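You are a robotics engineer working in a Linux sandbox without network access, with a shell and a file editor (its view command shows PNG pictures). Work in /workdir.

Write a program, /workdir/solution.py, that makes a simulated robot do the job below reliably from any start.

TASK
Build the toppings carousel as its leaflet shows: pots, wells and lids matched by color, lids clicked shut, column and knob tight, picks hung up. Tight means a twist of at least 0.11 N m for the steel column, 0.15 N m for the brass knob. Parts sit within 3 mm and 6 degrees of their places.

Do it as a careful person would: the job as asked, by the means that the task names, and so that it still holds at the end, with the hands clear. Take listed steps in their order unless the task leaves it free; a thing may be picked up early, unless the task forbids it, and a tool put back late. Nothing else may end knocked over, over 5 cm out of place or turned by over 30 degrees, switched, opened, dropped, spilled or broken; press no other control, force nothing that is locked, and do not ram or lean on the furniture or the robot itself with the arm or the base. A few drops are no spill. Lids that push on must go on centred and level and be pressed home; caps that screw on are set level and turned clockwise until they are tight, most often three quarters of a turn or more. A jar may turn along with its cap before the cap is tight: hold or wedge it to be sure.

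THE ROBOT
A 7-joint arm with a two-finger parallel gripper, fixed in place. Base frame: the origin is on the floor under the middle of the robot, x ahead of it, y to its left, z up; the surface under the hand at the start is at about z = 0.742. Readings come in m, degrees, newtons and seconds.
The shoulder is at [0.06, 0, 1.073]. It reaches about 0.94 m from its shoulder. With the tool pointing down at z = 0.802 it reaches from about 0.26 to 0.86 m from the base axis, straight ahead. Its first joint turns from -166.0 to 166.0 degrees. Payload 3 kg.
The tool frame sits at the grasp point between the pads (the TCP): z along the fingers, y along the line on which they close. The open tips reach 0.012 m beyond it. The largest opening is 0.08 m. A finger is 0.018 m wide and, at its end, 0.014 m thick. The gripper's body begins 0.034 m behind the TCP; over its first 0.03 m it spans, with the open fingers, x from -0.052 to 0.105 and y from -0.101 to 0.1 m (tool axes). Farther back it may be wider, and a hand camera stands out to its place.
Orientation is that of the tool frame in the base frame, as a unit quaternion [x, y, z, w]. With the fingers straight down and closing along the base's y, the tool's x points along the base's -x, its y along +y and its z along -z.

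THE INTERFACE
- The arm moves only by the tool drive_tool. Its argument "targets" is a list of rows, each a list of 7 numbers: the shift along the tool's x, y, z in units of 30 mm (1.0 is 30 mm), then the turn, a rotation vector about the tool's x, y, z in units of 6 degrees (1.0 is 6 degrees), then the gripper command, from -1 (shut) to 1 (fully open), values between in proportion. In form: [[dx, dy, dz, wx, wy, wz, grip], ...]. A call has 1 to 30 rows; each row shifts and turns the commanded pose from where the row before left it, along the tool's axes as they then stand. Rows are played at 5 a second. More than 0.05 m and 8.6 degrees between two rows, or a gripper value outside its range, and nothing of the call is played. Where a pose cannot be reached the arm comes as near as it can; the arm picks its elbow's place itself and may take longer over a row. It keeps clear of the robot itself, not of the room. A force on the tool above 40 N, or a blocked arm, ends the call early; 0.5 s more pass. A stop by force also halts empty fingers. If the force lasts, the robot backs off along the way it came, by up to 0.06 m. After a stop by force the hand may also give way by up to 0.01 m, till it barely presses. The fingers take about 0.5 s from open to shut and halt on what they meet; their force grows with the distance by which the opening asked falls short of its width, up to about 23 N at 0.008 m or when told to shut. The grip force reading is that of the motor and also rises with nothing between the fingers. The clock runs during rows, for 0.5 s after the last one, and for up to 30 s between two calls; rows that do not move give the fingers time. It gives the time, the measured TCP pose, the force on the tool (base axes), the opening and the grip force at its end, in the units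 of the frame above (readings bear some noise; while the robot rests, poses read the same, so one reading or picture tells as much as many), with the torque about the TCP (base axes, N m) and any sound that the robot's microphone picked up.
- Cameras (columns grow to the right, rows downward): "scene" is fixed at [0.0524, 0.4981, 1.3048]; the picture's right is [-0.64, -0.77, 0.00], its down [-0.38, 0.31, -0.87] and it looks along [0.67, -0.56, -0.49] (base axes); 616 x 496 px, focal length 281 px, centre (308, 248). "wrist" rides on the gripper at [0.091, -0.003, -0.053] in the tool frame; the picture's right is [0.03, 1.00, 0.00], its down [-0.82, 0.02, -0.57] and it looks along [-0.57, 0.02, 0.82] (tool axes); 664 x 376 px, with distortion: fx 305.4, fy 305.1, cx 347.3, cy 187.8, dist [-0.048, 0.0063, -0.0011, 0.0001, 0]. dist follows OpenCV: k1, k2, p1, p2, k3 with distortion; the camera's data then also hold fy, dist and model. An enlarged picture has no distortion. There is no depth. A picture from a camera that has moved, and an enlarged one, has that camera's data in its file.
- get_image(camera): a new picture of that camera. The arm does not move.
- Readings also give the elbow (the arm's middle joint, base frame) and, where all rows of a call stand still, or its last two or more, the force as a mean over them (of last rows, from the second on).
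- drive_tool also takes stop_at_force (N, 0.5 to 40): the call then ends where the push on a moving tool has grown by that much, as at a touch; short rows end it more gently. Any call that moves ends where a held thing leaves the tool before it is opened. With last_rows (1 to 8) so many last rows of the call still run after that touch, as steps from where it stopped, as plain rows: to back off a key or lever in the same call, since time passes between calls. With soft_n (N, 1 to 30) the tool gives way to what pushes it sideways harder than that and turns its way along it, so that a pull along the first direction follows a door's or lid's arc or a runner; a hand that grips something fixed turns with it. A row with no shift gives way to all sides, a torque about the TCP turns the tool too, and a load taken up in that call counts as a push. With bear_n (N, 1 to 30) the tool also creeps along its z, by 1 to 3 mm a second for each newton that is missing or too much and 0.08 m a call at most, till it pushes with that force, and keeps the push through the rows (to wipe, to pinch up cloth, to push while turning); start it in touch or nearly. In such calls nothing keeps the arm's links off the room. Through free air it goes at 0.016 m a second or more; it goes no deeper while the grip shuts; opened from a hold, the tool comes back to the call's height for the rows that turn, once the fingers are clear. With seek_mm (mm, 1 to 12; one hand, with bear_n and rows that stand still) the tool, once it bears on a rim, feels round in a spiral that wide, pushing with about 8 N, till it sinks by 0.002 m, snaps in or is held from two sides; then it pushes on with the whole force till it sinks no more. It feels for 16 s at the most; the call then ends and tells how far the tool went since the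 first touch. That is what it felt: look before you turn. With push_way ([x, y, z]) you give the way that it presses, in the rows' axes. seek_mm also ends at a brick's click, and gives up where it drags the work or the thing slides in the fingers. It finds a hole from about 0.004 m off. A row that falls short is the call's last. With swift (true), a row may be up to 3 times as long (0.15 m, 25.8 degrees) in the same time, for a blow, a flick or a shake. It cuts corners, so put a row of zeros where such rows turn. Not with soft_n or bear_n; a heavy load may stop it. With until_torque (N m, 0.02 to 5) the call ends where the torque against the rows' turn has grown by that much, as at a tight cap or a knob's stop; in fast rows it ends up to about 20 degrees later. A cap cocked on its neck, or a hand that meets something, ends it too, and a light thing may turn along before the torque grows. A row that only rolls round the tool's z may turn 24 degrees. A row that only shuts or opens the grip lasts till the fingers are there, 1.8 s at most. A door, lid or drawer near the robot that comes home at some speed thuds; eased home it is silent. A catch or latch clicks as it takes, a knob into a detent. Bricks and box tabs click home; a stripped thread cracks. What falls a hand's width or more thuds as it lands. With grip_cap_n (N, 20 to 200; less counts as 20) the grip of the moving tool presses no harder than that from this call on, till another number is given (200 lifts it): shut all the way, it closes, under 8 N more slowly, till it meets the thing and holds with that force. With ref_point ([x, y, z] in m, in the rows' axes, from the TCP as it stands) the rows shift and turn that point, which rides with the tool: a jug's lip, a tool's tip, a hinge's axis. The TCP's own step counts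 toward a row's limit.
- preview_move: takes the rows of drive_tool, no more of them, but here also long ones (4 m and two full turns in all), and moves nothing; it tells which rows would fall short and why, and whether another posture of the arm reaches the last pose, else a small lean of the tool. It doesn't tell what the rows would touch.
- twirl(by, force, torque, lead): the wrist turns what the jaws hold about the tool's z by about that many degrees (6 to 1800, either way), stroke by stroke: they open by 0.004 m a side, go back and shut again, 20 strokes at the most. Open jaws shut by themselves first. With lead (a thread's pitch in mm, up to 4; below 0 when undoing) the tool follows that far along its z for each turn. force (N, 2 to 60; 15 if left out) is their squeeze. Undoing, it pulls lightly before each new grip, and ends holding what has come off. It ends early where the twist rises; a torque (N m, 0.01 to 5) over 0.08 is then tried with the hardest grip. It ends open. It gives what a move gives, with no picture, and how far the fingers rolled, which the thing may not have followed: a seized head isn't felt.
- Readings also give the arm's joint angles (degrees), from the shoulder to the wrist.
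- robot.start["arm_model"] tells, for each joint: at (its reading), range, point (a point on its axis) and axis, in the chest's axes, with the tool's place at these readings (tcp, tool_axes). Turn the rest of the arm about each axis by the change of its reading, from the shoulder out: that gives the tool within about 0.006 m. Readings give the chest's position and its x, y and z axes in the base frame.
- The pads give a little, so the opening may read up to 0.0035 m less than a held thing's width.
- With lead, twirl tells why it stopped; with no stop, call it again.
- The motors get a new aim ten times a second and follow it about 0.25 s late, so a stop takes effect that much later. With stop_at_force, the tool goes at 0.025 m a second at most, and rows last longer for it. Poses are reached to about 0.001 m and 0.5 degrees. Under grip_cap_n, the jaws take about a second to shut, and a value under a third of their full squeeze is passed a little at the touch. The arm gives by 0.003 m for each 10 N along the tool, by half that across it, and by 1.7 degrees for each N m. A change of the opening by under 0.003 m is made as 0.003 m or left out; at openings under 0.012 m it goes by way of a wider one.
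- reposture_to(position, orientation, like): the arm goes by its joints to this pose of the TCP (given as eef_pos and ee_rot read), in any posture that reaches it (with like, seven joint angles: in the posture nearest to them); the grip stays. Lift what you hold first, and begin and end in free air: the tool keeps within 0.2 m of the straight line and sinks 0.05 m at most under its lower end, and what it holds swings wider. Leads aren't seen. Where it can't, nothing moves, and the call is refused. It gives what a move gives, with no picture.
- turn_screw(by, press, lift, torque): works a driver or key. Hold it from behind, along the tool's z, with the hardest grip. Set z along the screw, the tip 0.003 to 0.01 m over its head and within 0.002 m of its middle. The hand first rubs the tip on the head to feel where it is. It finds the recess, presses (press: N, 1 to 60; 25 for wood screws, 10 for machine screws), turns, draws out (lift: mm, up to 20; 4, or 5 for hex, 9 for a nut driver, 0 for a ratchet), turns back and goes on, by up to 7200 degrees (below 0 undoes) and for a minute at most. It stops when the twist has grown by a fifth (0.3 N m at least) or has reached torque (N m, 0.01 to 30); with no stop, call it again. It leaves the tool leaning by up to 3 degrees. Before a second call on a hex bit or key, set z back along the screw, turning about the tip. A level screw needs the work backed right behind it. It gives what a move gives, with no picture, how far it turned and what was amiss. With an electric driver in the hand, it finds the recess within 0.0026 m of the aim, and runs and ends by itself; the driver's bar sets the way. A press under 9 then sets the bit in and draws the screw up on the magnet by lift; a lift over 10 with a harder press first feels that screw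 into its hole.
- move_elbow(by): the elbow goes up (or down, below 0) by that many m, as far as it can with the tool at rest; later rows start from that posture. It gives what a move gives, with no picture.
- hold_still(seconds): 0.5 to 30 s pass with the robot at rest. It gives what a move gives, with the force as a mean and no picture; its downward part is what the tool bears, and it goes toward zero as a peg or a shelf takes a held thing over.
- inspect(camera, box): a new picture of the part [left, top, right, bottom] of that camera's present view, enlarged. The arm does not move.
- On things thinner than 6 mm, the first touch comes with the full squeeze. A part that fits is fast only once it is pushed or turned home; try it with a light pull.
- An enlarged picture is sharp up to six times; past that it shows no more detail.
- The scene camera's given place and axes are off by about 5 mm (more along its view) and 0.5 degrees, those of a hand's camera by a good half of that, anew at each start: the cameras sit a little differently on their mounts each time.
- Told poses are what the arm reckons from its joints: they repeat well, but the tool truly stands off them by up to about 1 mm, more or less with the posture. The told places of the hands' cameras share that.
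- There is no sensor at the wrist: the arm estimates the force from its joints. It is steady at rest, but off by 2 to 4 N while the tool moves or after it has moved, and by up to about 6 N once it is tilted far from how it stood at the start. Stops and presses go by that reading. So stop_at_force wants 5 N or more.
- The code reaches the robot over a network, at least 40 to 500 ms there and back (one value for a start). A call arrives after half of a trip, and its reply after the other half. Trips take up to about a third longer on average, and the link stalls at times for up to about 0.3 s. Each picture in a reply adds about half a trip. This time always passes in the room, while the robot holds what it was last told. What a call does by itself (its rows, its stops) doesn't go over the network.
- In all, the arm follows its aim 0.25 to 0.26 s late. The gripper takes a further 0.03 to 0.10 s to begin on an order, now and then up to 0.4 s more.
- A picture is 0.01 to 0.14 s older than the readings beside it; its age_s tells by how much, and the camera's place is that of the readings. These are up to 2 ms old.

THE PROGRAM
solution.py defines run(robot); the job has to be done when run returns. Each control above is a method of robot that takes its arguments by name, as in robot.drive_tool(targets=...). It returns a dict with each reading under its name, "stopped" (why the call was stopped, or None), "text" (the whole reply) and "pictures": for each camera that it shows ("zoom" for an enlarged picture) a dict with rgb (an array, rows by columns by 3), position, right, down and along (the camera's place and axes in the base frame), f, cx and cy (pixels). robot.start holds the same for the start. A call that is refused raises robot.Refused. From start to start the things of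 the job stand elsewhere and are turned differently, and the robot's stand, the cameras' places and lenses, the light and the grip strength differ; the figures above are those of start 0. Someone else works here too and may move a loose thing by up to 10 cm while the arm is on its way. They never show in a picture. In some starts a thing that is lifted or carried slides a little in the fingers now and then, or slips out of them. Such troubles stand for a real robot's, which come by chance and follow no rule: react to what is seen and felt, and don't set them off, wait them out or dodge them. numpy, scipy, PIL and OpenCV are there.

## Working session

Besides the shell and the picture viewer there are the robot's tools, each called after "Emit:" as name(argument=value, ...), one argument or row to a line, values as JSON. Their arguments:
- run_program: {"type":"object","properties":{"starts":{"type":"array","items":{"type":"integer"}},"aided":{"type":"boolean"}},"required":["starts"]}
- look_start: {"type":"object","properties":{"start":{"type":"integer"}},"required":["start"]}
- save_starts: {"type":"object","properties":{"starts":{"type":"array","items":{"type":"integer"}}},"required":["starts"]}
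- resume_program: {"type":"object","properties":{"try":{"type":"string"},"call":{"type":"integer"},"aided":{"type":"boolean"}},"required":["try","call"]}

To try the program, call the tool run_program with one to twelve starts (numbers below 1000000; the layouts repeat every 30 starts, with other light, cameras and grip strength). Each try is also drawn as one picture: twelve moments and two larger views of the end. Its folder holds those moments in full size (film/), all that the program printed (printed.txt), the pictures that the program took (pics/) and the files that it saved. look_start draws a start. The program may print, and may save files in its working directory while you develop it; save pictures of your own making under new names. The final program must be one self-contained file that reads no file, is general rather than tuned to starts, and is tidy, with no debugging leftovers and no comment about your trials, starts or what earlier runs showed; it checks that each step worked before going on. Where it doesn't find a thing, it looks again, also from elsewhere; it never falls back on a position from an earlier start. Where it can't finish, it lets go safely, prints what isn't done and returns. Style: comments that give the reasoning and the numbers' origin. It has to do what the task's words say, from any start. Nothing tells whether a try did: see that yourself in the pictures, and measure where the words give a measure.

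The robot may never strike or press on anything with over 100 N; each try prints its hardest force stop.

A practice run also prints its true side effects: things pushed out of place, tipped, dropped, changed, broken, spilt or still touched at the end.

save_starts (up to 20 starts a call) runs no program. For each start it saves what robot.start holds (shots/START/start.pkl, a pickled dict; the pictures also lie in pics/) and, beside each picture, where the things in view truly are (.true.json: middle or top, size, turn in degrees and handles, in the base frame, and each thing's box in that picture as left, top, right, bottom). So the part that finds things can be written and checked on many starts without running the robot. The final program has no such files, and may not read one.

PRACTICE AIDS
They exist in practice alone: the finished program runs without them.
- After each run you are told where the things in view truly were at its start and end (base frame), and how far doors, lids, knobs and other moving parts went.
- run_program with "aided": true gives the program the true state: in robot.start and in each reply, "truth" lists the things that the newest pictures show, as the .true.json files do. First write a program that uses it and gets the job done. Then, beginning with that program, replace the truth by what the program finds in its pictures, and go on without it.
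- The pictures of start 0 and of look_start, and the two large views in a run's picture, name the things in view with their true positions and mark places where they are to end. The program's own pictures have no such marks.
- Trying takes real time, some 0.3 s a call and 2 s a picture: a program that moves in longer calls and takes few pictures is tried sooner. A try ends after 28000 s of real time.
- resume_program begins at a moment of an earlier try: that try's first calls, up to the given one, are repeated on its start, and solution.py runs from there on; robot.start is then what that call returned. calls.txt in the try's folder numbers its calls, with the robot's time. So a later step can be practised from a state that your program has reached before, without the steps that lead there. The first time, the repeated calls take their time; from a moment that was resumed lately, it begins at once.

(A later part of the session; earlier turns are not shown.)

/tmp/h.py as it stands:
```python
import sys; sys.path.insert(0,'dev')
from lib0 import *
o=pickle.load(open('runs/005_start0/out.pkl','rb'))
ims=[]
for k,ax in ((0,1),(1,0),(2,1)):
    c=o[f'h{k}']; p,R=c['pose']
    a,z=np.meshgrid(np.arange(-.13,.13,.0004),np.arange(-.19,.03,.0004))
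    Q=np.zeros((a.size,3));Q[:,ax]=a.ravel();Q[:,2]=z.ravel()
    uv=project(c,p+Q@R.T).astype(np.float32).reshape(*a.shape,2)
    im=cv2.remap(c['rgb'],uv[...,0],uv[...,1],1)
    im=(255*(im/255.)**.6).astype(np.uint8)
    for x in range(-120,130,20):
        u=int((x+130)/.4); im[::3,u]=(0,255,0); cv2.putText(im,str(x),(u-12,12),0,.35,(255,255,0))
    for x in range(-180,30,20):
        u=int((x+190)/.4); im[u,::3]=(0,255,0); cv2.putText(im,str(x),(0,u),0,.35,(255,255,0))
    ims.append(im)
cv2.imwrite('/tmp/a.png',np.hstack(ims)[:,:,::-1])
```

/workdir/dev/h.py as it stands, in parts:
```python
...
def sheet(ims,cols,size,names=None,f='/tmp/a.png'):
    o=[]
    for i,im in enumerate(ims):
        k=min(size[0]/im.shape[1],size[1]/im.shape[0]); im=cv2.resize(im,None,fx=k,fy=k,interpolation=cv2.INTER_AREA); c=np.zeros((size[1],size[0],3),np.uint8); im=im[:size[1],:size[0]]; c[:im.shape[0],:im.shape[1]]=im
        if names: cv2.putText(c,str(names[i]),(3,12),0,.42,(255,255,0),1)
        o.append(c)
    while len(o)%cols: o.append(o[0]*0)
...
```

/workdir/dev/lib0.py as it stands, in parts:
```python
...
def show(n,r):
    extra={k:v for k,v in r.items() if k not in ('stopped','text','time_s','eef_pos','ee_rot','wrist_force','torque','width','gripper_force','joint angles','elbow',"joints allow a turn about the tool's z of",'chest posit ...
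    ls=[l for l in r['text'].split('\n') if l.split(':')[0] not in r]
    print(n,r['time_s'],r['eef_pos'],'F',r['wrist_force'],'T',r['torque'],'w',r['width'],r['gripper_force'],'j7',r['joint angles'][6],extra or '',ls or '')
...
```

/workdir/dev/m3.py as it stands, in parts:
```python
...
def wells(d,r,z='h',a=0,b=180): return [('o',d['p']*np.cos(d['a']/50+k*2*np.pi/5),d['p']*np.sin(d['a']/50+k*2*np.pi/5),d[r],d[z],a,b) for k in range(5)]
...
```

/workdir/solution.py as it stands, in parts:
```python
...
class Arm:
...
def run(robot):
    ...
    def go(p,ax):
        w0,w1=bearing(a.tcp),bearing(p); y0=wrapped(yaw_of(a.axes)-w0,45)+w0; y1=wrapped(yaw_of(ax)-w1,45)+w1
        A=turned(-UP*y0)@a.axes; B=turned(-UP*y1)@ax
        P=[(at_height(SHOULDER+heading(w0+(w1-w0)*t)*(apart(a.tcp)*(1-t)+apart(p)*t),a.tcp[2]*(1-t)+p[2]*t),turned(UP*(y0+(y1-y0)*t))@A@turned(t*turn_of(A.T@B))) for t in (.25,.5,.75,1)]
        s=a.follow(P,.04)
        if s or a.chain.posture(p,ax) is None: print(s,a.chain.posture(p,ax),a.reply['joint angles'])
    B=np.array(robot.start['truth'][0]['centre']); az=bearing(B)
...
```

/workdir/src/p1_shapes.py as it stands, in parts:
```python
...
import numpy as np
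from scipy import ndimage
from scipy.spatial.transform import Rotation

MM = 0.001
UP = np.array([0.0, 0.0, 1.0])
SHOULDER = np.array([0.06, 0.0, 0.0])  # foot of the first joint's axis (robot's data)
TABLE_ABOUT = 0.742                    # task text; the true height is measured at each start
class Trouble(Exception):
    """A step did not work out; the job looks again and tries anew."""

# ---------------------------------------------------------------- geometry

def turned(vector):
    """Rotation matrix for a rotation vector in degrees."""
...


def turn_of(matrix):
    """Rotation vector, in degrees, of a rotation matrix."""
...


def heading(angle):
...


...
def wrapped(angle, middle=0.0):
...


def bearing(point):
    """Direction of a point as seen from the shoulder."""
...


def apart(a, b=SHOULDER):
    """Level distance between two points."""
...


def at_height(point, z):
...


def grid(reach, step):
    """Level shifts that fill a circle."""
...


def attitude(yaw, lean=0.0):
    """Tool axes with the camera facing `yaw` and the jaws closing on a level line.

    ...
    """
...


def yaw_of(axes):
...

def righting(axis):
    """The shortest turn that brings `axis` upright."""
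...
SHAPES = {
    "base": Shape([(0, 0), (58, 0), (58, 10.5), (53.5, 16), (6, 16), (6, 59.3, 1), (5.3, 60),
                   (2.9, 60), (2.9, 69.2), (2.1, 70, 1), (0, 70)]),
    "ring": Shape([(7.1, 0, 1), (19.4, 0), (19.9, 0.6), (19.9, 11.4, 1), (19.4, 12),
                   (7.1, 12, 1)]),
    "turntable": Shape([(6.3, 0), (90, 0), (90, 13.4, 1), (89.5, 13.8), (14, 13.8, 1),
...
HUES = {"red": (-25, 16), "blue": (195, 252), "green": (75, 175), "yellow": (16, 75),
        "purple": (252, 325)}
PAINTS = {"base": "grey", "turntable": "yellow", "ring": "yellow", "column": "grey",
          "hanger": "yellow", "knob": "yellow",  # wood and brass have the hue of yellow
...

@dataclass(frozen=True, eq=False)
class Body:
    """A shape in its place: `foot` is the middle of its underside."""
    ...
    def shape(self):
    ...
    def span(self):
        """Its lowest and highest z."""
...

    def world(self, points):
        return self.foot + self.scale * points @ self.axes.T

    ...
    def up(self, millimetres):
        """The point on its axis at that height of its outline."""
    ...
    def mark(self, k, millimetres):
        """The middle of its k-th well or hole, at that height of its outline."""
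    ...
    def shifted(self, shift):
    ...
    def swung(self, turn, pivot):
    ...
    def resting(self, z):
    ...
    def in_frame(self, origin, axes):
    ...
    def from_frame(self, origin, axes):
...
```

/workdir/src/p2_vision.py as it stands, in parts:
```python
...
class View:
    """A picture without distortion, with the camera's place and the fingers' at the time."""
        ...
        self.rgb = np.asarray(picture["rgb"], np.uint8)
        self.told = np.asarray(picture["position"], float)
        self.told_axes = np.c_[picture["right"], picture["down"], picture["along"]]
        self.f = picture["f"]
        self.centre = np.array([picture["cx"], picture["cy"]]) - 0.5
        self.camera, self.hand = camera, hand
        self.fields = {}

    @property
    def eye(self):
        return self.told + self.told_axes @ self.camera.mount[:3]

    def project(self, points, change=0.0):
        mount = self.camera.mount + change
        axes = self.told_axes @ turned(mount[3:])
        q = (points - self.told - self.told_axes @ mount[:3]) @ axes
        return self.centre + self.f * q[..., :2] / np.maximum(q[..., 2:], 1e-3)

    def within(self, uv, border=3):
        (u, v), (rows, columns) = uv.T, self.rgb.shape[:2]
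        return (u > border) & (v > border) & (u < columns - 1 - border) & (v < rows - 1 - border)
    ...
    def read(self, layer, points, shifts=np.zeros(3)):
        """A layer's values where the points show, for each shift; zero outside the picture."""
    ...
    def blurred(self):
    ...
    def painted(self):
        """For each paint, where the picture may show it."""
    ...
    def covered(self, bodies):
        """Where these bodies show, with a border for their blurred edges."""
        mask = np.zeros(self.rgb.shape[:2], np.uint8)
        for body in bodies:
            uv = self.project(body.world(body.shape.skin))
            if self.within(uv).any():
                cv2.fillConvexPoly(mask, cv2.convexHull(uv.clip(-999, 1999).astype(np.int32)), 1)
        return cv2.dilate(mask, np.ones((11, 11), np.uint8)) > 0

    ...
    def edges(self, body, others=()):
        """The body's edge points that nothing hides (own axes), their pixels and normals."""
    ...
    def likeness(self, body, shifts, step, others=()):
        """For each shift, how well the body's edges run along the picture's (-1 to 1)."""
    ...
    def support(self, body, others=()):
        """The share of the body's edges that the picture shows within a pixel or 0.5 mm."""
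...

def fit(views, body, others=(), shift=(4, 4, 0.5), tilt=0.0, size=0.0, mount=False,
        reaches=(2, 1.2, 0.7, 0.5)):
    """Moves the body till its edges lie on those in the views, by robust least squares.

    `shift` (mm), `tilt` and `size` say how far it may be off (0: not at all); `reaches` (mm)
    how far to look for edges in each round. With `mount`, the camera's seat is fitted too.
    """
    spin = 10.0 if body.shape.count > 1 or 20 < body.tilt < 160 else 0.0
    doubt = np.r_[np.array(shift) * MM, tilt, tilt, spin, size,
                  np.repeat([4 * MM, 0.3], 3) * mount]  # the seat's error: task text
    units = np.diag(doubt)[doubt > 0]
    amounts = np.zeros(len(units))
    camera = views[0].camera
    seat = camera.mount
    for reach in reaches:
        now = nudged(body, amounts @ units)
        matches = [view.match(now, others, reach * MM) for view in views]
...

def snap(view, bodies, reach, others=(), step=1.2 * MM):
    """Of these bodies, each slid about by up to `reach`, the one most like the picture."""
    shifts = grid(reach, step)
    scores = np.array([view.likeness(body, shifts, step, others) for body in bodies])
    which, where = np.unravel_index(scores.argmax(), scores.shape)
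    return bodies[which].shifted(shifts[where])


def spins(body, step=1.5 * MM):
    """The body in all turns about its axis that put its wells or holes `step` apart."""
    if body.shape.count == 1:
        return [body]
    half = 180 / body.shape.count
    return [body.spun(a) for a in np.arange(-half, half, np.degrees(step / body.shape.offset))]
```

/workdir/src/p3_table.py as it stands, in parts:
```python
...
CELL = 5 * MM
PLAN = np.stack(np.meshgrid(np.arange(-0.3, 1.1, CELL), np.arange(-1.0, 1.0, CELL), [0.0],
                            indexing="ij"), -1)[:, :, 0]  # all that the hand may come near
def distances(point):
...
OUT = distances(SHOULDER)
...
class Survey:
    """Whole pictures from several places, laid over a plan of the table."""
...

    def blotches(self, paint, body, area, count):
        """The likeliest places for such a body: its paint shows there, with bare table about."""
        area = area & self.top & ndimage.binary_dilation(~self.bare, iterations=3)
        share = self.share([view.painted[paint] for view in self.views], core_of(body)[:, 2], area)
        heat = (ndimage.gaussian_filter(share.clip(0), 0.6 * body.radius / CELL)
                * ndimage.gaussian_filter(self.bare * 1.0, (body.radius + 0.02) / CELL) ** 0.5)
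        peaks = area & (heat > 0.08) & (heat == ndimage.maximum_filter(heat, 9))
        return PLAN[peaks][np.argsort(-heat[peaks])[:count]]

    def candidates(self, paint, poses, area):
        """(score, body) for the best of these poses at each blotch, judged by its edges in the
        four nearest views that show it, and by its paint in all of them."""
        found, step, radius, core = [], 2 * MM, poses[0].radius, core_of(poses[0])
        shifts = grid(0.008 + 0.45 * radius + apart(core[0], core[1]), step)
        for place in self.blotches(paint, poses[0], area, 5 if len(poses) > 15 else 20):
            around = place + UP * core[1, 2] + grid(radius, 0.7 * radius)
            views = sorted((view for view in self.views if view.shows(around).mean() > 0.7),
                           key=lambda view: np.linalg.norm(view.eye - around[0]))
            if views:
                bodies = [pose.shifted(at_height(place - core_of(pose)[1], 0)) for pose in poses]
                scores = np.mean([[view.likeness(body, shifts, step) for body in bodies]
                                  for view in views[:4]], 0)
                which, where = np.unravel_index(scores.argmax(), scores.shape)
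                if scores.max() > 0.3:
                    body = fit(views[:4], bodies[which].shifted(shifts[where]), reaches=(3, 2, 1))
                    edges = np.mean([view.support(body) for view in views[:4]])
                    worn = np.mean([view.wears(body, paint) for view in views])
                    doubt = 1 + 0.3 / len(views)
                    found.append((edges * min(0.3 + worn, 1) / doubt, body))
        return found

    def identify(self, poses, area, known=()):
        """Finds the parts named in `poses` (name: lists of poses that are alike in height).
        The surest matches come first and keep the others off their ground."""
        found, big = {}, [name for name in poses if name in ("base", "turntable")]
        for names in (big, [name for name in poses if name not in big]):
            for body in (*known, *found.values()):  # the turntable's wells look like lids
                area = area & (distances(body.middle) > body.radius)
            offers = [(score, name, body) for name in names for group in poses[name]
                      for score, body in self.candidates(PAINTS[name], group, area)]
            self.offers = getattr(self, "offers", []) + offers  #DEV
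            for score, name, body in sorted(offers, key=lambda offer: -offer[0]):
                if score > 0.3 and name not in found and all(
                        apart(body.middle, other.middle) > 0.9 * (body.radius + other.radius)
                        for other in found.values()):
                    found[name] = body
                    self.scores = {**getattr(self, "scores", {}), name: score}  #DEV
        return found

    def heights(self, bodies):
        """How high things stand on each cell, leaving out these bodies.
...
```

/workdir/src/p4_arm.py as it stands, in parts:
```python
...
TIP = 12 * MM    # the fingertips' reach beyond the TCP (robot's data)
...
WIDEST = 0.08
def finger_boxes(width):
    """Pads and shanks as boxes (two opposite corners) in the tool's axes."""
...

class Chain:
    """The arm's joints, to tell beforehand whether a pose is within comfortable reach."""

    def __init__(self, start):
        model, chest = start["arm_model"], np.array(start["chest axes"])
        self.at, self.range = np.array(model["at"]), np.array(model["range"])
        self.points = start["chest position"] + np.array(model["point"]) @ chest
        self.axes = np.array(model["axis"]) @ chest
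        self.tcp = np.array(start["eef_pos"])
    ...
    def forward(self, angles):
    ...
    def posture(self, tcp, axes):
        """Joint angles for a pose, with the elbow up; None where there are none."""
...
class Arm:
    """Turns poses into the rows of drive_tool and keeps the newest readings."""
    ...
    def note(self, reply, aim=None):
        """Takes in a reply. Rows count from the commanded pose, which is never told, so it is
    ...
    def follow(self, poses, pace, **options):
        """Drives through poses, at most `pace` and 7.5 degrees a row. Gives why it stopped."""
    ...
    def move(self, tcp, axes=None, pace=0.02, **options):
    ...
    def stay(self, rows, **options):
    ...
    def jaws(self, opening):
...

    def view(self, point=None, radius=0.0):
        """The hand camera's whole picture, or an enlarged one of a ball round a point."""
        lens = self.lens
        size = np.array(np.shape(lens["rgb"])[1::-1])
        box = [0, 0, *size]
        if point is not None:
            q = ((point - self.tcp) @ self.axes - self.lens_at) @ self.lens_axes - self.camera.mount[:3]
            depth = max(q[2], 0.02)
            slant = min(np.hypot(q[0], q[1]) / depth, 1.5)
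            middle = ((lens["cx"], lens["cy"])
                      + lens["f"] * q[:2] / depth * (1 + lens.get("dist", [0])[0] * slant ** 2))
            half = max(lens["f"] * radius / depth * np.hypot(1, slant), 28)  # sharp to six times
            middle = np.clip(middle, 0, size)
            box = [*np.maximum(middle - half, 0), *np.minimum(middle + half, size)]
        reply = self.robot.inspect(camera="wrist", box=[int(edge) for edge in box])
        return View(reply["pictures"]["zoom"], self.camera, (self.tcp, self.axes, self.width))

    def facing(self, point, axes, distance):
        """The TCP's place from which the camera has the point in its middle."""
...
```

```bash
cd /workdir && python3 - <<'E'
s=open('src/p2_vision.py').read()
s=s.replace('''shift=(4, 4, 0.5), tilt=0.0, size=0.0''','''shift=(4, 4, 0), turn=None, size=0.0''')
s=s.replace('''`shift` (mm), `tilt` and `size`''','''`shift` (mm), `turn` and `size`''')
s=s.replace('''    spin = 10.0 if body.shape.count > 1 or 20 < body.tilt < 160 else 0.0
    doubt = np.r_[np.array(shift) * MM, tilt, tilt, spin, size,''','''    if turn is None:
        turn = 0, 0, 10 * (body.shape.count > 1 or 20 < body.tilt < 160)
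    doubt = np.r_[np.array(shift) * MM, turn, size,''')
a=s.index("def snap("); b=s.index("def spins(")
s=s[:a]+'''def snap(views, bodies, shifts, step, others=()):
    """Of these bodies, each tried at all shifts (`step` apart), the one most like the views."""
    scores = np.mean([[view.likeness(body, shifts, step, others) for body in bodies]
                      for view in views], 0)
    which, where = np.unravel_index(scores.argmax(), scores.shape)
    return bodies[which].shifted(shifts[where]), scores.max()


'''+s[b:]
open('src/p2_vision.py','w').write(s)
s=open('src/p3_table.py').read()
a=s.index("                scores = np.mean("); b=s.index("                    edges = np.mean")
s=s[:a]+'''                body, likeness = snap(views[:4], bodies, shifts, step)
                if likeness > 0.3:
                    body = fit(views[:4], body, reaches=(3, 2, 1))
'''+s[b:]
s=s.replace("def identify(self, poses, area, known=()):","def identify(self, poses, near, reach, known=()):").replace('''        found, big = {}''','''        area = (distances(near) < reach) & (OUT < 0.97)
        found, big = {}''').replace('''            offers = [(score, name, body) for name in names for group in poses[name]
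''','''            offers = [(score * (1 - 0.3 * apart(body.middle, near)), name, body)
                      for name in names for group in poses[name]
''').replace('''        """Finds the parts named in `poses` (name: lists of poses that are alike in height).
        The surest matches come first and keep the others off their ground."""''','''        """Finds the parts named in `poses` (name: lists of poses that are alike in height).
        The surest and nearest matches come first and keep the others off their ground."""''')
open('src/p3_table.py','w').write(s)
s=open('src/p4_arm.py').read()
s=s.replace('''    def view(self, point=None, radius=0.0):
        """The hand camera's whole picture, or an enlarged one of a ball round a point."""''','''    def settle(self, tcp, axes):
        """Moves to a pose and takes out what the joints' sticking leaves."""
        for _ in range(4):
            self.move(tcp, axes, 0.012)
            if self.reply["stopped"] or apart(self.tcp, tcp) < 0.3 * MM:
                break
        return self.reply["stopped"]

    def view(self, point=None, radius=0.0, from_hand=False):
        """The hand camera's whole picture, or an enlarged one of a ball round a point.
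        With `from_hand`, the view measures in the tool's frame."""''')
s=s.replace('''        return View(reply["pictures"]["zoom"], self.camera, (self.tcp, self.axes, self.width))
''','''        picture, hand = dict(reply["pictures"]["zoom"]), (self.tcp, self.axes, self.width)
        if from_hand:
            picture["position"], hand = picture["position"] - self.tcp, (0, np.eye(3), self.width)
            for key in ("position", "right", "down", "along"):
                picture[key] = picture[key] @ self.axes
        return View(picture, self.camera, hand)
''')
s=s.replace('''class Chain:''','''# The rest of the hand, likewise: palm, its upper part, plug, camera, its bracket and wrist.
# From the robot's data and the scene camera's pictures, rounded outwards.
HAND = np.array([[[-23, -102, -60], [23, 102, -34]], [[-32, -102, -110], [32, 102, -60]],
                 [[-52, -18, -85], [-20, 18, -44]], [[74, -17, -85], [107, 17, -49]],
                 [[20, -17, -100], [80, 17, -68]], [[-46, -90, -270], [62, 50, -106]]]) * MM
WRIST = 0.07  # radius of the ball round the arm's sixth joint


class Chain:''')
open('src/p4_arm.py','w').write(s)
E
cat > src/p5_bench.py <<'E'


# ---------------------------------------------------------------- moving and looking

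class Bench:
    """Knows what stands where, moves the hand clear of it all, and looks for the parts."""

    def __init__(self, robot):
        self.robot, self.arm = robot, Arm(robot)
        self.table, self.scale = TABLE_ABOUT, 1.0
        self.parts = {}                     # name: body, as last seen
        self.heights = np.zeros(OUT.shape)  # of everything else on the table
        self.top = np.zeros(OUT.shape, bool)
        self.clutter = np.zeros((0, 3))
        self.load = None                    # the held body, in the tool's frame

    # ---- keeping clear

    def others(self, *skipped):
        return [body for name, body in self.parts.items() if name not in skipped]

    def obstacles(self, *skipped):
        return np.vstack([self.clutter] + [body.skin for body in self.others(*skipped)])

    def room(self, obstacles, tcp, axes, opening, load=None):
        """The hand's distance from the obstacles, and from the table but for the fingers."""
        boxes = [*HAND, *(np.sort(box, 0) for box in finger_boxes(opening))]
        if load:
            boxes.append([load.skin.min(0), load.skin.max(0)])
        low, high = np.array(boxes).transpose(1, 0, 2)
        bottoms = tcp[2] + np.minimum(low * axes[2], high * axes[2]).sum(1)
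        points = (obstacles - tcp) @ axes
        points = points[((points > low.min(0) - 0.03) & (points < high.max(0) + 0.03)).all(1)]
        out = np.maximum(low[:, None] - points, points - high[:, None])
        gaps = np.linalg.norm(out.clip(0), axis=2) + out.max(2).clip(max=0)
        return min(gaps.min(initial=0.03), bottoms[:len(HAND)].min() - self.table)

    def merit(self, obstacles, tcp, axes, opening):
        """How good a pose is: its room, as far as that matters; -1 where it's out of reach."""
        room = min(self.room(obstacles, tcp, axes, opening), 0.014)
        angles = self.arm.chain.posture(tcp, axes) if room > -0.005 else None
        if angles is None or self.arm.chain.posture(tcp + 0.06 * UP, axes) is None:
            return -1.0
        wrist = self.arm.chain.forward(angles)[2][5]
        gap = np.linalg.norm(obstacles - wrist, axis=1).min(initial=wrist[2] - self.table)
        # Of poses with like room, that with the least rolling wins: 1 mm for 60 degrees.
        return min(room, gap - WRIST) - abs(angles[6] - self.arm.reply["joint angles"][6]) * MM / 60

    def drive(self, stopped):
        """Checks a move that should have met nothing."""
        if self.load and (self.arm.width < 5 * MM or "left the tool" in str(stopped)):
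            raise Trouble("it slipped out of the fingers")
        if stopped:
            raise Trouble(stopped)

    def travel(self, tcp, axes, or_higher=False):
        """Goes up, round the shoulder and down, no higher than what stands between asks."""
        arm, obstacles = self.arm, self.obstacles()
        ends = []
        for place, turn in (arm.aim, (tcp, axes)):
            way = bearing(place)
            yaw = way - wrapped(way - yaw_of(turn), arm.chain.range[6].mean())  # last joint's stop
            ends.append((np.array([way, apart(place), place[2], yaw]), turned(-UP * yaw) @ turn))
        (first, lean), (last, last_lean) = ends
        bend = turn_of(lean.T @ last_lean)
        count = max(apart(arm.tcp, tcp) / 0.028, abs(last - first)[3] / 7, np.linalg.norm(bend) / 7)
        places, turns = [], []
        for share in np.linspace(0, 1, int(count) + 2):
            way, out, z, yaw = first + (last - first) * share
            turn = turned(UP * yaw) @ lean @ turned(bend * share)
            hang = -(self.load.skin @ turn[2]).min() if self.load else 0
            place = SHOULDER + heading(way) * out + UP * max(z, self.table + max(hang, TIP) + 0.02)
            while self.room(obstacles, place, turn, max(arm.opening, arm.width), self.load) < 0.018:
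                place = place + 0.01 * UP
            places.append(place)
            turns.append(turn)
        places = np.array(places)
        z = ndimage.maximum_filter1d(places[:, 2], 3)
        goal = places[-1].copy() if or_higher else tcp
        places[:, 2] = np.minimum(np.maximum.accumulate(z), np.maximum.accumulate(z[::-1])[::-1])
        poses = list(zip(places, turns))
        # A row at rest at each corner keeps the arm from cutting it.
        self.drive(arm.follow([poses[0], *poses, poses[-1], (goal, axes), (goal, axes)], 0.03))
        if np.linalg.norm(arm.tcp - goal) > 0.01:
            raise Trouble("the arm fell short")

    def face(self, point, distance, yaw=0.0, lean=0.0):
        """Brings a point into the camera's middle, or as near to that as the arm reaches.
        `yaw` counts from straight outwards."""
        axes = attitude(bearing(point) + yaw, lean)
        tcp = self.arm.facing(point, axes, distance)
        while self.arm.chain.posture(tcp, axes) is None and abs(apart(tcp) - 0.55) > 0.02:
            tcp = tcp + heading(bearing(tcp)) * 0.02 * np.sign(0.55 - apart(tcp))
        self.travel(tcp, axes, or_higher=True)

    # ---- finding the parts

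    def sweep(self, ways, rings=((0.38, 0.32, -15), (0.66, 0.28, -10))):
        """Whole pictures in these directions, on rings (radius, height, lean) round the robot."""
        views, ways = [], sorted(ways, key=lambda way: way * -bearing(self.arm.tcp))
        self.arm.jaws(WIDEST)
        for out, height, lean in rings:
            for way in ways:
                self.travel(SHOULDER + heading(way) * out + UP * (self.table + height),
                            attitude(way, lean), or_higher=True)
                views.append(self.arm.view())
            ways.reverse()
        return views

    def calibrate(self):
        """Finds the base. Views of it from all round give the camera's true seat, the table's
        height and the kit's size. Gives the whole pictures taken on the way."""
        arm = self.arm
        views = self.sweep((-50, -17, 17, 50), rings=[(0.45, 0.32, -10)])
        colours = np.vstack([view.blurred[60:250:4, 150:500:4].reshape(-1, 3) for view in views])
        tints = colours / colours[:, 1:2]
        for reach in (1, 0.2, 0.1, 0.05):  # closes in on the commonest tint
            arm.camera.white = np.median(tints[abs(tints - arm.camera.white).max(1) < reach], 0)
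        sizes = [Body("base", UP * self.table, np.eye(3), scale)
                 for scale in np.arange(0.88, 1.13, 0.03)]
        offers = Survey(views, self.table).candidates("grey", sizes, OUT < 0.85, 8, 4 * MM)
        for _, base in sorted(offers, key=lambda offer: -offer[0])[:3]:
            close = []
            for yaw, lean, distance in CALIBRATION_VIEWS:
                self.face(base.middle, distance, yaw, lean)
                close.append(arm.view(base.middle, 0.075))
                if len(close) == 1:
                    bodies = [replace(size, foot=base.foot) for size in sizes]
                    base = fit(close, snap(close, bodies, grid(0.02, 0.002), 0.002)[0], size=0.05)
                else:
                    base = fit(close, base, shift=(8, 8, 8), size=0.05, mount=True,
                               reaches=(9, 6, 4, 2.5, 1.2))
                if close[-1].support(base) < 0.35:
                    break
            else:
                for _ in range(2):
                    base = fit(close + views, base, shift=(8, 8, 8), size=0.05, mount=True)
                self.parts["base"], self.table, self.scale = base, base.foot[2], base.scale
                return views
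            arm.camera.mount = np.zeros(6)
        raise Trouble("the base is not to be seen")

    def poses(self, name, fallen=False):
        """Lists of the poses in which a part may rest on the table."""
        body = Body(kind_of(name), UP * self.table, np.eye(3), self.scale)
        groups = [spins(body, 4 * MM)]
        if body.kind == "pick":
            groups = [[replace(body, kind="handle").shifted(UP * 5.5 * MM * self.scale)]]
        for tilt in FALLEN.get(body.kind, ()) if fallen else ():
            down = body.swung(turned([0, tilt, 0]), body.middle).resting(self.table)
            groups.append(spins(down, 4 * MM) if tilt == 180 else
                          [down.swung(turned(UP * yaw), down.middle) for yaw in range(0, 360, 8)])
        return groups

    def survey(self, views, names, near, reach, fallen):
        """Looks for these parts in whole pictures. Gives the survey if it has them all."""
        survey = Survey(views, self.table)
        found = survey.identify({name: self.poses(name, fallen) for name in names}, near, reach,
                                self.others(*names))
        self.parts.update(found)
        return survey if len(found) == len(names) else None

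    def take_stock(self):
        """Finds all parts, and maps what else stands on the table."""
        views = self.calibrate()
        base = self.parts["base"].foot
        for ways, fallen in (((-42, -14, 14, 42), False), ((-60, -28, 0, 28, 60), True)):
            views += self.sweep(bearing(base) + np.array(ways))
            missing = [name for name in PAINTS if name not in self.parts]
            survey = self.survey(views, missing, base, 0.9 if fallen else 0.62, fallen)
            if survey:
                return self.chart(survey)
        raise Trouble("not found: " + ", ".join(name for name in PAINTS if name not in self.parts))

    def chart(self, survey):
        """Notes the heights of all that is no part, as points for `room`."""
        self.top |= survey.top
        self.heights = survey.heights(self.others())
        for body in self.others():
            if body.kind == "handle":  # the picks hide their block from the survey
                self.heights[distances(body.foot) < 0.022] = body.up(54)[2] - self.table
        self.clutter = np.vstack([
            PLAN[tall] + np.outer(self.table + self.heights[tall] - drop, UP)
            for drop in np.arange(0, 0.2, 0.03)
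            for tall in [(self.heights > drop + 0.012) & (OUT < 1.02)
                         & (np.indices(OUT.shape).sum(0) % 2 == 0)]])

    def seek(self, name, near):
        """Looks for a part that is not where it was: round about, then all over the table."""
        self.parts.pop(name, None)
        self.arm.jaws(WIDEST)
        views = []
        for yaw, lean in ((0, -15), (-70, 0), (70, 0), (160, 0)):
            self.face(at_height(near, self.table), 0.36, yaw, lean)
            views.append(self.arm.view())
        if not self.survey(views, [name], near, 0.22, True):
            views += self.sweep(bearing(near) + np.array([-45, -15, 15, 45]))
            if not self.survey(views, [name], near, 0.9, True):
                raise Trouble(f"the {name} is not to be seen")

    def sight(self, name, body, reach=0.012, any_spin=False):
        """Measures a part that should be within `reach` of `body`. None if it is not there."""
        arm, others = self.arm, self.others(name)
        if self.load:
            others.append(self.load.from_frame(arm.tcp, arm.axes))
        view = self.last_view = arm.view(body.middle, body.bulk + reach / 2)
        step = 1.2 * MM
        body = snap([view], spins(body) if any_spin else [body], grid(reach, step), step, others)[0]
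        body = fit([view], body, others, reaches=(3, 2, 1.2, 0.7, 0.5))
        return body if view.support(body, others) > 0.4 else None
E
cat > src/p6_job.py <<'E'


# ---------------------------------------------------------------- handling a part

class Hands(Bench):
    """Takes parts up, sets them down, and stands them up again after a fall."""

    def __init__(self, robot):
        super().__init__(robot)
        self.held = None    # name of the part in the fingers
        self.last_at = {}   # where each part was last known to be

    def opening_for(self, body, spare=0.014):
        return min(2 * GRIPS[body.kind][0] * MM * self.scale + spare, WIDEST)

    def grasp_pose(self, body, yaw, lean):
        """The tool's pose that holds a body: as deep as the fingertips may go."""
        _, height, floor = GRIPS[body.kind]
        axes, contact = attitude(yaw, lean), body.up(height)
        lowest = body.up(floor)[2] if body.tilt < 30 else body.span[0]
        tips = TIP * np.cos(np.radians(lean)) + 9 * MM * abs(np.sin(np.radians(lean)))
        short = max(lowest + 1.3 * MM + tips - contact[2], 0) / np.cos(np.radians(lean))
        return contact - short * axes[:, 2], axes

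    def choose_grasp(self, name):
        """Yaw and lean with which to take an upright part: straight down where that goes."""
        body, obstacles = self.parts[name], self.obstacles(name)
        offers = []
        for leans in ([0], [12, -12], [22, -22], [30, -30], [-40]):
            offers += [(self.merit(obstacles, *self.grasp_pose(body, yaw, lean),
                                   self.opening_for(body)), yaw, lean)
                       for lean in leans for yaw in bearing(body.foot) + np.arange(0, 360, 12)]
            if max(offers)[0] > 0.003:
                break
        if max(offers)[0] < -0.003:
            raise Unreachable(f"no way to the {name}")
        return max(offers)[1:]

    def remeasure(self, name, any_spin=False):
        """Looks at a loose part again. Gives how far it is from where it was thought to be."""
        before = self.parts[name]
        body = self.sight(name, before, any_spin=any_spin)
        if body is None:
            self.last_at[name] = self.parts.pop(name).middle
            raise Trouble(f"the {name} is not where it was")
        self.parts[name] = body
        return apart(body.middle, before.middle)

    def take(self, name, yaw, lean):
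        """Grips a part. It is measured again at each stage, as someone may have moved it."""
        arm = self.arm
        body = self.parts[name]
        tcp, axes = self.grasp_pose(body, yaw, lean)
        clear = body.span[1] - tcp[2] + TIP + 0.008  # the fingertips just over its top
        arm.opening = self.opening_for(body)
        self.travel(tcp + UP * (clear + 0.04), axes)
        self.remeasure(name, any_spin=True)
        self.drive(arm.settle(self.grasp_pose(self.parts[name], yaw, lean)[0] + UP * clear, axes))
        if self.remeasure(name) > 3 * MM:
            raise Trouble(f"the {name} moved")
        body = self.parts[name]
        tcp = self.grasp_pose(body, yaw, lean)[0]
        if arm.move(tcp, axes, 0.005, stop_at_force=8) and arm.tcp[2] > tcp[2] + 2.5 * MM:
            raise Trouble("the fingers met something")
        arm.jaws(0)
        if abs(arm.width + MM - self.opening_for(body, 0)) > 3.5 * MM:
            arm.jaws(self.opening_for(body))
            raise Trouble(f"the fingers missed the {name}")
        load = self.parts.pop(name).in_frame(arm.tcp, arm.axes)
        load = load.shifted([0, -load.up(GRIPS[load.kind][1])[1], 0])  # the jaws centre it
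        # It still stands on the table, so its height is known. That fixes its size as this
        # picture shows it, and by that size later pictures tell its distance.
        view = arm.view(body.middle, body.bulk + 0.006, from_hand=True)
        load = fit([view], load, shift=(1, 0.3, 0.1), size=0.01)
        self.held, self.load = name, replace(load, kind=kind_of(name))
        lift = 0.056 * self.scale if body.kind == "handle" else 0.012  # a pick leaves its block
        self.drive(arm.move(arm.aim[0] + UP * lift, pace=0.008))

    def check_load(self):
        """Measures the held part, which may have slid in the fingers. Gives how far."""
        arm, load = self.arm, self.load
        view = arm.view(arm.tcp + arm.axes @ load.middle, load.bulk + 0.008, from_hand=True)
        pivot = load.up(GRIPS[load.kind][1])
        tipped = [load.swung(turned([0, angle, 0]), pivot) for angle in np.arange(-21, 22, 3)]
        slides = grid(0.012, MM)[:, [0, 2, 1]]
        fits = [fit([view], guess, shift=(1, 0.1, 2), turn=(0.2, 3, 0.2))
                for guess in (load, snap([view], tipped, slides, MM)[0])]
        # The simpler story wins unless the picture clearly tells another.
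        scores = [view.support(body) - 0.08 * k for k, body in enumerate([load, *fits])]
        self.load = [load, *fits][np.argmax(scores)]
        return float(np.linalg.norm(self.load.skin - load.skin, axis=1).max())

    def carrying(self, foot, yaw, tilt=0.0):
        """The tool's pose that brings the held part's foot there, with its axis at that tilt."""
        axis = self.arm.axes @ self.load.axis
        way = turn_of(righting(axis))
        axes = turned(way * (1 - tilt / max(np.linalg.norm(way), 1e-6))) @ self.arm.axes
        axes = turned(UP * (yaw - yaw_of(axes))) @ axes
        return foot - axes @ self.load.foot, axes

    def choose_yaw(self, foot):
        """The yaw with which the hand has most room to bring the held part there."""
        obstacles, opening = self.obstacles(), self.opening_for(self.load, 0.008)
        merit, yaw = max((self.merit(obstacles, *self.carrying(foot, yaw), opening), yaw)
                         for yaw in bearing(foot) + np.arange(0, 360, 6))
        if merit < -0.004:
            raise Trouble(f"no room to bring the {self.held} there")
        return yaw

    def release(self, spare=0.008):
        """Lets go and draws the fingers off upwards."""
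        arm = self.arm
        body = replace(self.load.from_frame(arm.tcp, arm.axes), scale=self.scale)
        self.parts[self.held], self.held, self.load = body, None, None
        arm.jaws(self.opening_for(body, spare))
        self.drive(arm.move(at_height(arm.aim[0], body.span[1] + TIP + 0.012), pace=0.01))

    def free_spot(self, radius, near):
        """A bare place in easy reach, out of the carousel's way and not far off."""
        taken = ~self.top | (self.heights > 0.012)
        taken |= distances(self.parts["base"].foot) < SHAPES["turntable"].radius + 0.03
        for body in self.others():
            taken |= distances(body.middle) < (body.radius if body.tilt < 30 else body.bulk)
        room = ndimage.distance_transform_edt(~taken) * CELL - radius
        merit = 6 * np.minimum(room, 0.045) - distances(near) - 9 * (abs(OUT - 0.57) > 0.16)
        return PLAN.reshape(-1, 3)[merit.argmax()] + UP * self.table

    def put_down(self):
        """Stands the held part on a free spot."""
        spot = self.free_spot(self.load.radius, self.arm.tcp)
        yaw = self.choose_yaw(spot)
        self.travel(*self.carrying(spot + UP * 0.02, yaw))
        self.check_load()
        self.drive(self.arm.move(*self.carrying(spot + UP * 0.008, yaw)))
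        self.arm.move(*self.carrying(spot - UP * 0.002, yaw), 0.002, stop_at_force=6)
        self.release()


# ---------------------------------------------------------------- the job

class Builder(Hands):
    """Puts the parts together."""

    def __init__(self, robot):
        super().__init__(robot)
        self.built = ["base"]
        self.wells = {}  # colour: its well's number

    def home(self, name):
        """Where a part belongs, as the part that bears it now stands."""
        kind = kind_of(name)
        bearer, height = self.parts[bearer_of(name)], SEATS[kind][1]
        foot = bearer.up(height)
        if kind == "pot":
            foot = bearer.mark(self.wells[PAINTS[name]], height)
        elif kind == "pick":
            foot = bearer.mark(ORDER.index(name) % 3, height)
        return Body(kind, foot, np.eye(3), self.scale)

    def follow_bearer(self, name, body):
        """Notes a built part's new pose, and takes along all that rides on it."""
        before = self.parts[name]
        for rider in self.built[1:]:
            if bearer_of(rider) == name:
                self.follow_bearer(rider, self.parts[rider].in_frame(before.foot, before.axes)
                                   .from_frame(body.foot, body.axes))
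        self.parts[name] = body

    def read_wells(self, view):
        """Tells the wells apart by the coloured rings round them."""
        turntable = self.parts["turntable"]
        ring = np.array([heading(angle) for angle in range(0, 360, 10)]) * 24.7 * MM * self.scale
        votes = np.array([[view.read(view.painted[colour], turntable.mark(k, 13.8) + ring).mean()
                           for k in range(5)] for colour in HUES])
        self.wells = dict(zip(HUES, linear_sum_assignment(-votes)[1]))

    def clear_ground(self):
        """Moves aside the parts that the turntable would cover or put out of the hand's reach."""
        for name in ORDER[2:]:
            body = self.parts.get(name)
            if body and body.kind != "handle":
                need = max(body.radius + 0.015, 0.052 * (body.height < 0.04))  # the hand's plug
                rim = SHAPES["turntable"].radius * self.scale
                if apart(body.foot, self.parts["base"].foot) < rim + need:
                    self.take(name, *self.choose_grasp(name))
                    self.put_down()

    def drag_turntable(self):
        """Draws the turntable nearer, with the shut fingers in its nearest well."""
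        arm, turntable = self.arm, self.parts["turntable"]
        k = min(range(5), key=lambda k: apart(turntable.mark(k, 0)))
        way = bearing(turntable.foot)
        axes = attitude(way, 22)
        arm.jaws(0)
        self.travel(turntable.mark(k, 6.3) + UP * 0.09, axes)
        self.remeasure("turntable")
        tcp = self.parts["turntable"].mark(k, 6.3) + UP * 0.016 - heading(way) * 0.005
        self.drive(arm.move(tcp + UP * 0.015, axes))
        arm.move(tcp, axes, 0.003, stop_at_force=7)
        arm.move(arm.aim[0] - heading(way) * 0.05, axes, 0.005, stop_at_force=15)
        self.drive(arm.move(arm.aim[0] + heading(way) * 0.004, axes))
        self.drive(arm.move(arm.aim[0] + UP * 0.06, axes))
        self.seek("turntable", turntable.foot - heading(way) * 0.04)

    def fetch(self, name):
        """Ends with the part in the fingers, held so that it can go into its place."""
        if name not in self.parts:
            self.seek(name, self.last_at[name])
        try:
            yaw, lean = self.choose_grasp(name)
        except Unreachable:
            if name != "turntable":
                raise
            self.drag_turntable()
            yaw, lean = self.choose_grasp(name)
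        self.take(name, yaw, lean)
        if lean and name in TWISTS:  # it is screwed about the tool's axis
            self.put_down()
            self.take(name, *self.choose_grasp(name))

    def line_up(self, name):
        """Brings the held part just over the mouth of its place. Gives the hand's yaw."""
        _, _, depth, short = np.array([0, 0, *SEATS[kind_of(name)][2:]]) * MM * self.scale
        bearer = bearer_of(name)
        yaw = self.choose_yaw(self.home(name).foot + UP * short)
        self.travel(*self.carrying(self.home(name).foot + UP * (depth + 0.045), yaw))
        self.check_load()
        if name != "turntable":  # it fills the camera's view; the base was measured just before
            body = self.sight(bearer, self.parts[bearer])
            if body is None:
                raise Trouble(f"the {bearer} is not where it was")
            self.follow_bearer(bearer, body)
        for gap in (0.015, 0.004, 0.004):
            self.drive(self.arm.settle(*self.carrying(self.home(name).foot + UP * (depth + gap), yaw)))
            if not self.check_load() and gap < 0.01:
                break
        return yaw

    def missing(self, name):
        """How far the held part still is over its place."""
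        return (self.arm.tcp + self.arm.axes @ self.load.foot - self.home(name).foot)[2]

    def insert(self, name):
        """Lowers the held part into its place by touch, and feels round if it meets a rim."""
        arm = self.arm
        short = SEATS[kind_of(name)][3] * MM * self.scale
        for _ in range(3):
            yaw = self.line_up(name)
            beyond = 0 if name == "ring" else 0.004
            tcp, axes = self.carrying(self.home(name).foot + UP * (short - beyond), yaw)
            for feel in (False, False, True):
                if feel:
                    arm.stay(3, bear_n=10, seek_mm=3)
                    tcp = at_height(arm.aim[0], tcp[2])
                arm.move(tcp, axes, 1.5 * MM, stop_at_force=8)
                self.drive(None)
                if self.missing(name) < short + 2 * MM:
                    return
            self.drive(arm.move(arm.aim[0] + UP * 0.01))
        raise Trouble(f"the {name} does not go in")

    def click_shut(self):
        """Presses the held lid till it clicks; 25 N is the most that one takes (task text)."""
        arm = self.arm
        for _ in range(4):
            if "snap" in arm.heard or arm.reply["wrist_force"][2] > 28:
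                break
            arm.move(arm.aim[0] - UP * 0.003, pace=MM)
        if "snap" not in arm.heard:
            raise Trouble("the lid did not click")

    def screw_tight(self, name):
        arm = self.arm
        for _ in range(4):
            arm.note(self.robot.twirl(by=1800, force=20, torque=0.2, lead=1))
            if arm.reply["stopped"]:
                break
        arm.opening = arm.width

    def inspect_carousel(self, name):
        """Looks at the carousel from above: is the newest part in its place?"""
        home = self.home(name)
        self.arm.opening = WIDEST
        self.face(home.middle, 0.26, wrapped(yaw_of(self.arm.axes) - bearing(home.foot)))
        axis = "turntable" if "turntable" in self.built else "base"
        body = self.sight(axis, self.parts[axis], any_spin=True)
        if body:
            self.follow_bearer(axis, body)
        home = replace(self.home(name), kind="handle" if home.kind == "pick" else home.kind)
        body = self.sight(name, home, 0.006, any_spin=True)
        if body is None or apart(body.foot, home.foot) > 2.5 * MM:
            raise Trouble(f"the {name} does not sit right")
        self.parts[name] = replace(body, kind=kind_of(name))
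        if name == "turntable":
            self.read_wells(self.last_view)

    def mount(self, name):
        if name == "turntable":
            self.clear_ground()
        if self.held != name:
            self.fetch(name)
        self.arm.heard = ""
        self.insert(name)
        if kind_of(name) == "lid":
            self.click_shut()
        if name in TWISTS:
            self.screw_tight(name)
        self.release()
        self.inspect_carousel(name)
        self.built.append(name)

    def recover(self):
        arm = self.arm
        if self.load and arm.width < 5 * MM:
            self.last_at[self.held], self.held, self.load = arm.tcp, None, None
        arm.move(arm.aim[0] + UP * 0.03)

    def persist(self, step, *arguments):
        for _ in range(5):
            try:
                return step(*arguments)
            except Trouble as trouble:
                print(f"{trouble}; trying again")
                self.recover()
        raise Trouble("too many tries")

    def build(self):
        self.persist(self.take_stock)
        for name in ORDER:
            self.persist(self.mount, name)


def run(robot):
    builder = Builder(robot)
    try:
        builder.build()
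        print("The carousel is built.")
    except Trouble as trouble:
        print(f"Stopped: {trouble}. Not done:", ", ".join(ORDER[len(builder.built) - 1:]))
E
python3 - <<'E'
s=open('/workdir/src/p1_shapes.py').read()
s=s.replace('''from scipy import ndimage
''','''from scipy import ndimage
from scipy.optimize import linear_sum_assignment
''').replace('''

# ---------------------------------------------------------------- geometry''','''

class Unreachable(Trouble):
    """No pose of the hand gets at a part."""


# ---------------------------------------------------------------- geometry''')
a=s.index("PAINTS = "); b=s.index("@dataclass")
s=s[:a]+'''ORDER = ["ring", "turntable", "column", *(f"{colour} pot" for colour in HUES),
         *(f"{colour} lid" for colour in HUES), "hanger", "knob",
         "first pick", "second pick", "third pick"]
PAINTS = {"base": "grey", "column": "grey",
          **dict.fromkeys(("turntable", "ring", "hanger", "knob"), "yellow"),  # wood and brass
          **{name: name.split()[0] for name in ORDER[3:13]}, **dict.fromkeys(ORDER[-3:], "black")}
# Where the fingers hold a part (mm): its radius and height there, and the lowest they may go.
GRIPS = {"ring": (19.9, 7, 0), "turntable": (14, 24, 13.8), "column": (9, 81, 0),
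         "pot": (22, 33, 0), "lid": (22.5, 7, 0), "hanger": (10.3, 12, 6), "knob": (11.5, 14, 0),
         "pick": (6, 72, 56), "handle": (6, 72, 56)}
# Where a part belongs: on which part, at what height of that part's outline, how deep the two
# engage, and how much of that is left when it is let go, pressed or screwed (mm). The ring has
# to drop the last bit, as the spindle meets the palm first.
SEATS = {"ring": ("base", 16, 54, 11), "turntable": ("base", 28, 42, 0),
         "column": ("base", 60, 10, 5), "pot": ("turntable", 6.3, 7.5, 0),
         "lid": ("pot", 42.4, 7.6, 1.5), "hanger": ("column", 85.5, 25.5, 0),
         "knob": ("column", 101.5, 9.5, 5), "pick": ("hanger", -44, 50, 0)}
TWISTS = {"column": 0.11, "knob": 0.15}  # N m (task text)
# The tilts at which a part may come to rest after a fall.
FALLEN = {"ring": [90], "column": [92], "pot": [90, 180], "lid": [90, 180], "hanger": [154, 180],
          "knob": [90, 180], "pick": [88]}
# Yaw, lean and distance: all round, near and far, so that no error can pass for another.
CALIBRATION_VIEWS = ((0, 0, 0.26), (-90, 0, 0.24), (0, -25, 0.22), (90, 22, 0.32),
                     (180, -15, 0.24), (180, 0, 0.24))


def kind_of(name):
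    return name.split()[-1]


def bearer_of(name):
    return name.replace("lid", "pot") if kind_of(name) == "lid" else SEATS[kind_of(name)][0]


'''+s[b:]
s=s.replace('''    def world(self, points):''','''    @property
    def skin(self):
        return self.world(self.shape.skin)

    def world(self, points):''')
open('/workdir/src/p1_shapes.py','w').write(s)
s=open('/workdir/src/p3_table.py').read()
s=s.replace("def candidates(self, paint, poses, area):","def candidates(self, paint, poses, area, count, step=2 * MM):").replace("found, step, radius, core = [], 2 * MM, poses[0].radius","found, radius, core = [], poses[0].radius").replace("area, 5 if len(poses) > 15 else 20):","area, count):").replace("self.candidates(PAINTS[name], group, area)]","self.candidates(PAINTS[name], group, area,\n                                                         5 if len(group) > 15 else 16)]")
open('/workdir/src/p3_table.py','w').write(s)
E
sed -i 's/body.world(body.shape.skin)/body.skin/' src/p2*
cat > dev/t_log.py <<'E'


# ======== DEV logging
import pickle, traceback
np.set_printoptions(precision=1, suppress=True, linewidth=200)
_K={'base':'carousel base','ring':'brass ring','turntable':'bamboo turntable','hanger':'pick hanger','pick':'fruit pick','column':'steel column','knob':'brass knob'}
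class D: truth=[]; n=0; t=0; out=[]; views=[]; stop=globals().get('STOP')
def L(*a): D.out.append('%4d '%D.t+' '.join(str(x) for x in a))
def _tru(name,body):
    n=_K.get(kind_of(name)) or name.replace(' pot',' topping pot').replace(' lid',' pot lid')
    c=[t for t in D.truth if t['name']==n]
    if not c: return ''
    t=min(c,key=lambda t:np.linalg.norm(t['centre']-body.middle)); return 'err%s tilt %s/%.1f yaw %s'%((body.middle-t['centre'])*1000,t.get('tilt'),body.tilt,t.get('yaw'))
def _shot(tag,v,b,others=()):
    im=(255*(v.rgb/255.)**.75).astype(np.uint8)
    for p in v.edges(b,others)[1]:
        if abs(p).max()<1e4: cv2.circle(im,(int(p[0]*16),int(p[1]*16)),16,(0,255,0),-1,cv2.LINE_AA,4)
    D.n+=1; D.views.append(dict(n=D.n,tag=tag,over=cv2.imencode('.jpg',im[::-1,::-1,::-1])[1],raw=cv2.imencode('.jpg',v.rgb,[1,97])[1],told=v.told,axes=v.told_axes,f=v.f,c=v.centre,hand=v.hand,mount=v.camera.mount,white=v.camera.white,body=(b.kind,b.foot,b.axes,b.scale),others=[(o.kind,o.foot,o.axes,o.scale) for o in others])); return '#%d'%D.n
class _R:
    def __init__(s,r): s.r=r; s.start=r.start; s.Refused=r.Refused; s.k=0
    def __getattr__(s,n):
        def f(**k):
            r=getattr(s.r,n)(**k); s.k+=1; D.t=r.get('time_s',D.t)
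            if r.get('truth') and n=='inspect': D.truth=r['truth']
            if n not in('inspect','get_image') and (n!='drive_tool' or len(k)>1 or r['stopped'] or r.get('heard')):
                L('   c%d'%s.k,n if n!='drive_tool' else '',{a:b for a,b in k.items() if a not in('targets','position','orientation','like')},'z%.1f w%.1f'%(r['eef_pos'][2]*1000,r['width']*1000),'F',np.array(r['wrist_force']),'tz %.2f'%r['torque'][2],str(r['stopped'] or '')[-34:],r.get('heard') or '',r.get('fingers rolled') or '')
            return r
        return f
def _wrap(cls,n,after):
    f=getattr(cls,n)
    def g(s,*a,**k):
        r=f(s,*a,**k); after(s,r,*a,**k); return r
    setattr(cls,n,g)
def _v(s,r,*a,**k): D.view=r
_wrap(Arm,'view',_v)
def _s(s,r,name,body,*a,**k):
    o=s.others(name)+([s.load.from_frame(s.arm.tcp,s.arm.axes)] if s.load else []); b=r or body
    L('  sight',name,_shot(name,D.view,b,o),'NONE' if r is None else '','sup %.2f'%D.view.support(b,o),'moved',(b.foot-body.foot)[:2]*1000,_tru(name,b))
_wrap(Bench,'sight',_s)
def _c(s,r,*a):
    L('  load',s.held,_shot('load',D.view,s.load),'SLID %.1f'%(r*1000) if r else '','sup %.2f'%D.view.support(s.load),s.load.foot*1000,'ax %.1f'%np.degrees(np.arctan2(s.load.axis[0],-s.load.axis[2])),'sc %.3f'%(s.load.scale/s.scale),np.array(a[1:]) if a else _tru(s.held,s.load.from_frame(s.arm.tcp,s.arm.axes)))
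_wrap(Hands,'check_load',_c); _wrap(Hands,'take',_c)
_wrap(Builder,'missing',lambda s,r,n:L('  missing %.1f'%(r*1000),'off',(s.arm.tcp+s.arm.axes@s.load.foot-s.home(n).foot)[:2]*1000))
_wrap(Bench,'calibrate',lambda s,r:L('cal',s.arm.camera.mount*[1e3,1e3,1e3,1,1,1],'table %.4f scale %.3f'%(s.table,s.scale),_tru('base',s.parts['base'])))
def _sv(s,r,views,names,*a):
    if len(names)<4:
        for n in names:
            L('SURVEY',n,*([s.parts[n].middle*1000,'tilt %.0f'%s.parts[n].tilt,_tru(n,s.parts[n])] if n in s.parts else ['not found']),*[_shot('sv',v,s.parts.get(n,s.parts['base'])) for v in views[:4]])
_wrap(Bench,'survey',_sv)
class _Stop(Exception): pass
def _m(s,r,name):
    L('DONE',name,'call',s.robot.k,'j',np.array(s.arm.reply['joint angles']).astype(int))
    if name==D.stop: raise _Stop
_wrap(Builder,'mount',_m)
_print=print
def print(*a): L('>>>',*a); _print('%d'%D.t,*a)
_run=run
def run(robot):
    try: _run(_R(robot))
    except _Stop: pass
    except Exception: print(traceback.format_exc()[-700:])
    open('log.txt','w').write('\n'.join(D.out)+'\n'); pickle.dump(D.views,open('views.pkl','wb'))
E
cat > dev/mk.sh <<'E'
# usage: mk.sh [stop name] [extra tail]
cd /workdir; (cat src/p*.py | grep -v '#DEV'; echo "STOP='$1'"; cat dev/t_log.py $2) > solution.py; python3 -c "import solution" && python3 -m pyflakes solution.py 2>/dev/null | head
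E
cat > dev/sh.py <<'E'
import sys,pickle,glob
exec(open('/workdir/dev/h.py').read())
ims=[];nm=[]
for a in sys.argv[1:]:
    if '_' in a: V={v['n']:v for v in pickle.load(open(glob.glob(f'/workdir/runs/*{a}/views.pkl')[-1],'rb'))}; r=a; continue
    for n in (range(int(a.split('-')[0]),int(a.split('-')[-1])+1)):
        ims.append(cv2.imdecode(V[n]['over'],1)[...,::-1]); nm.append(f"{r[-4:]} {n} {V[n]['tag']}")
sheet(ims,4 if len(ims)>6 else 3,(400,227) if len(ims)>6 else (480,272),nm)
E
bash dev/mk.sh
```

```text
(no output)
```

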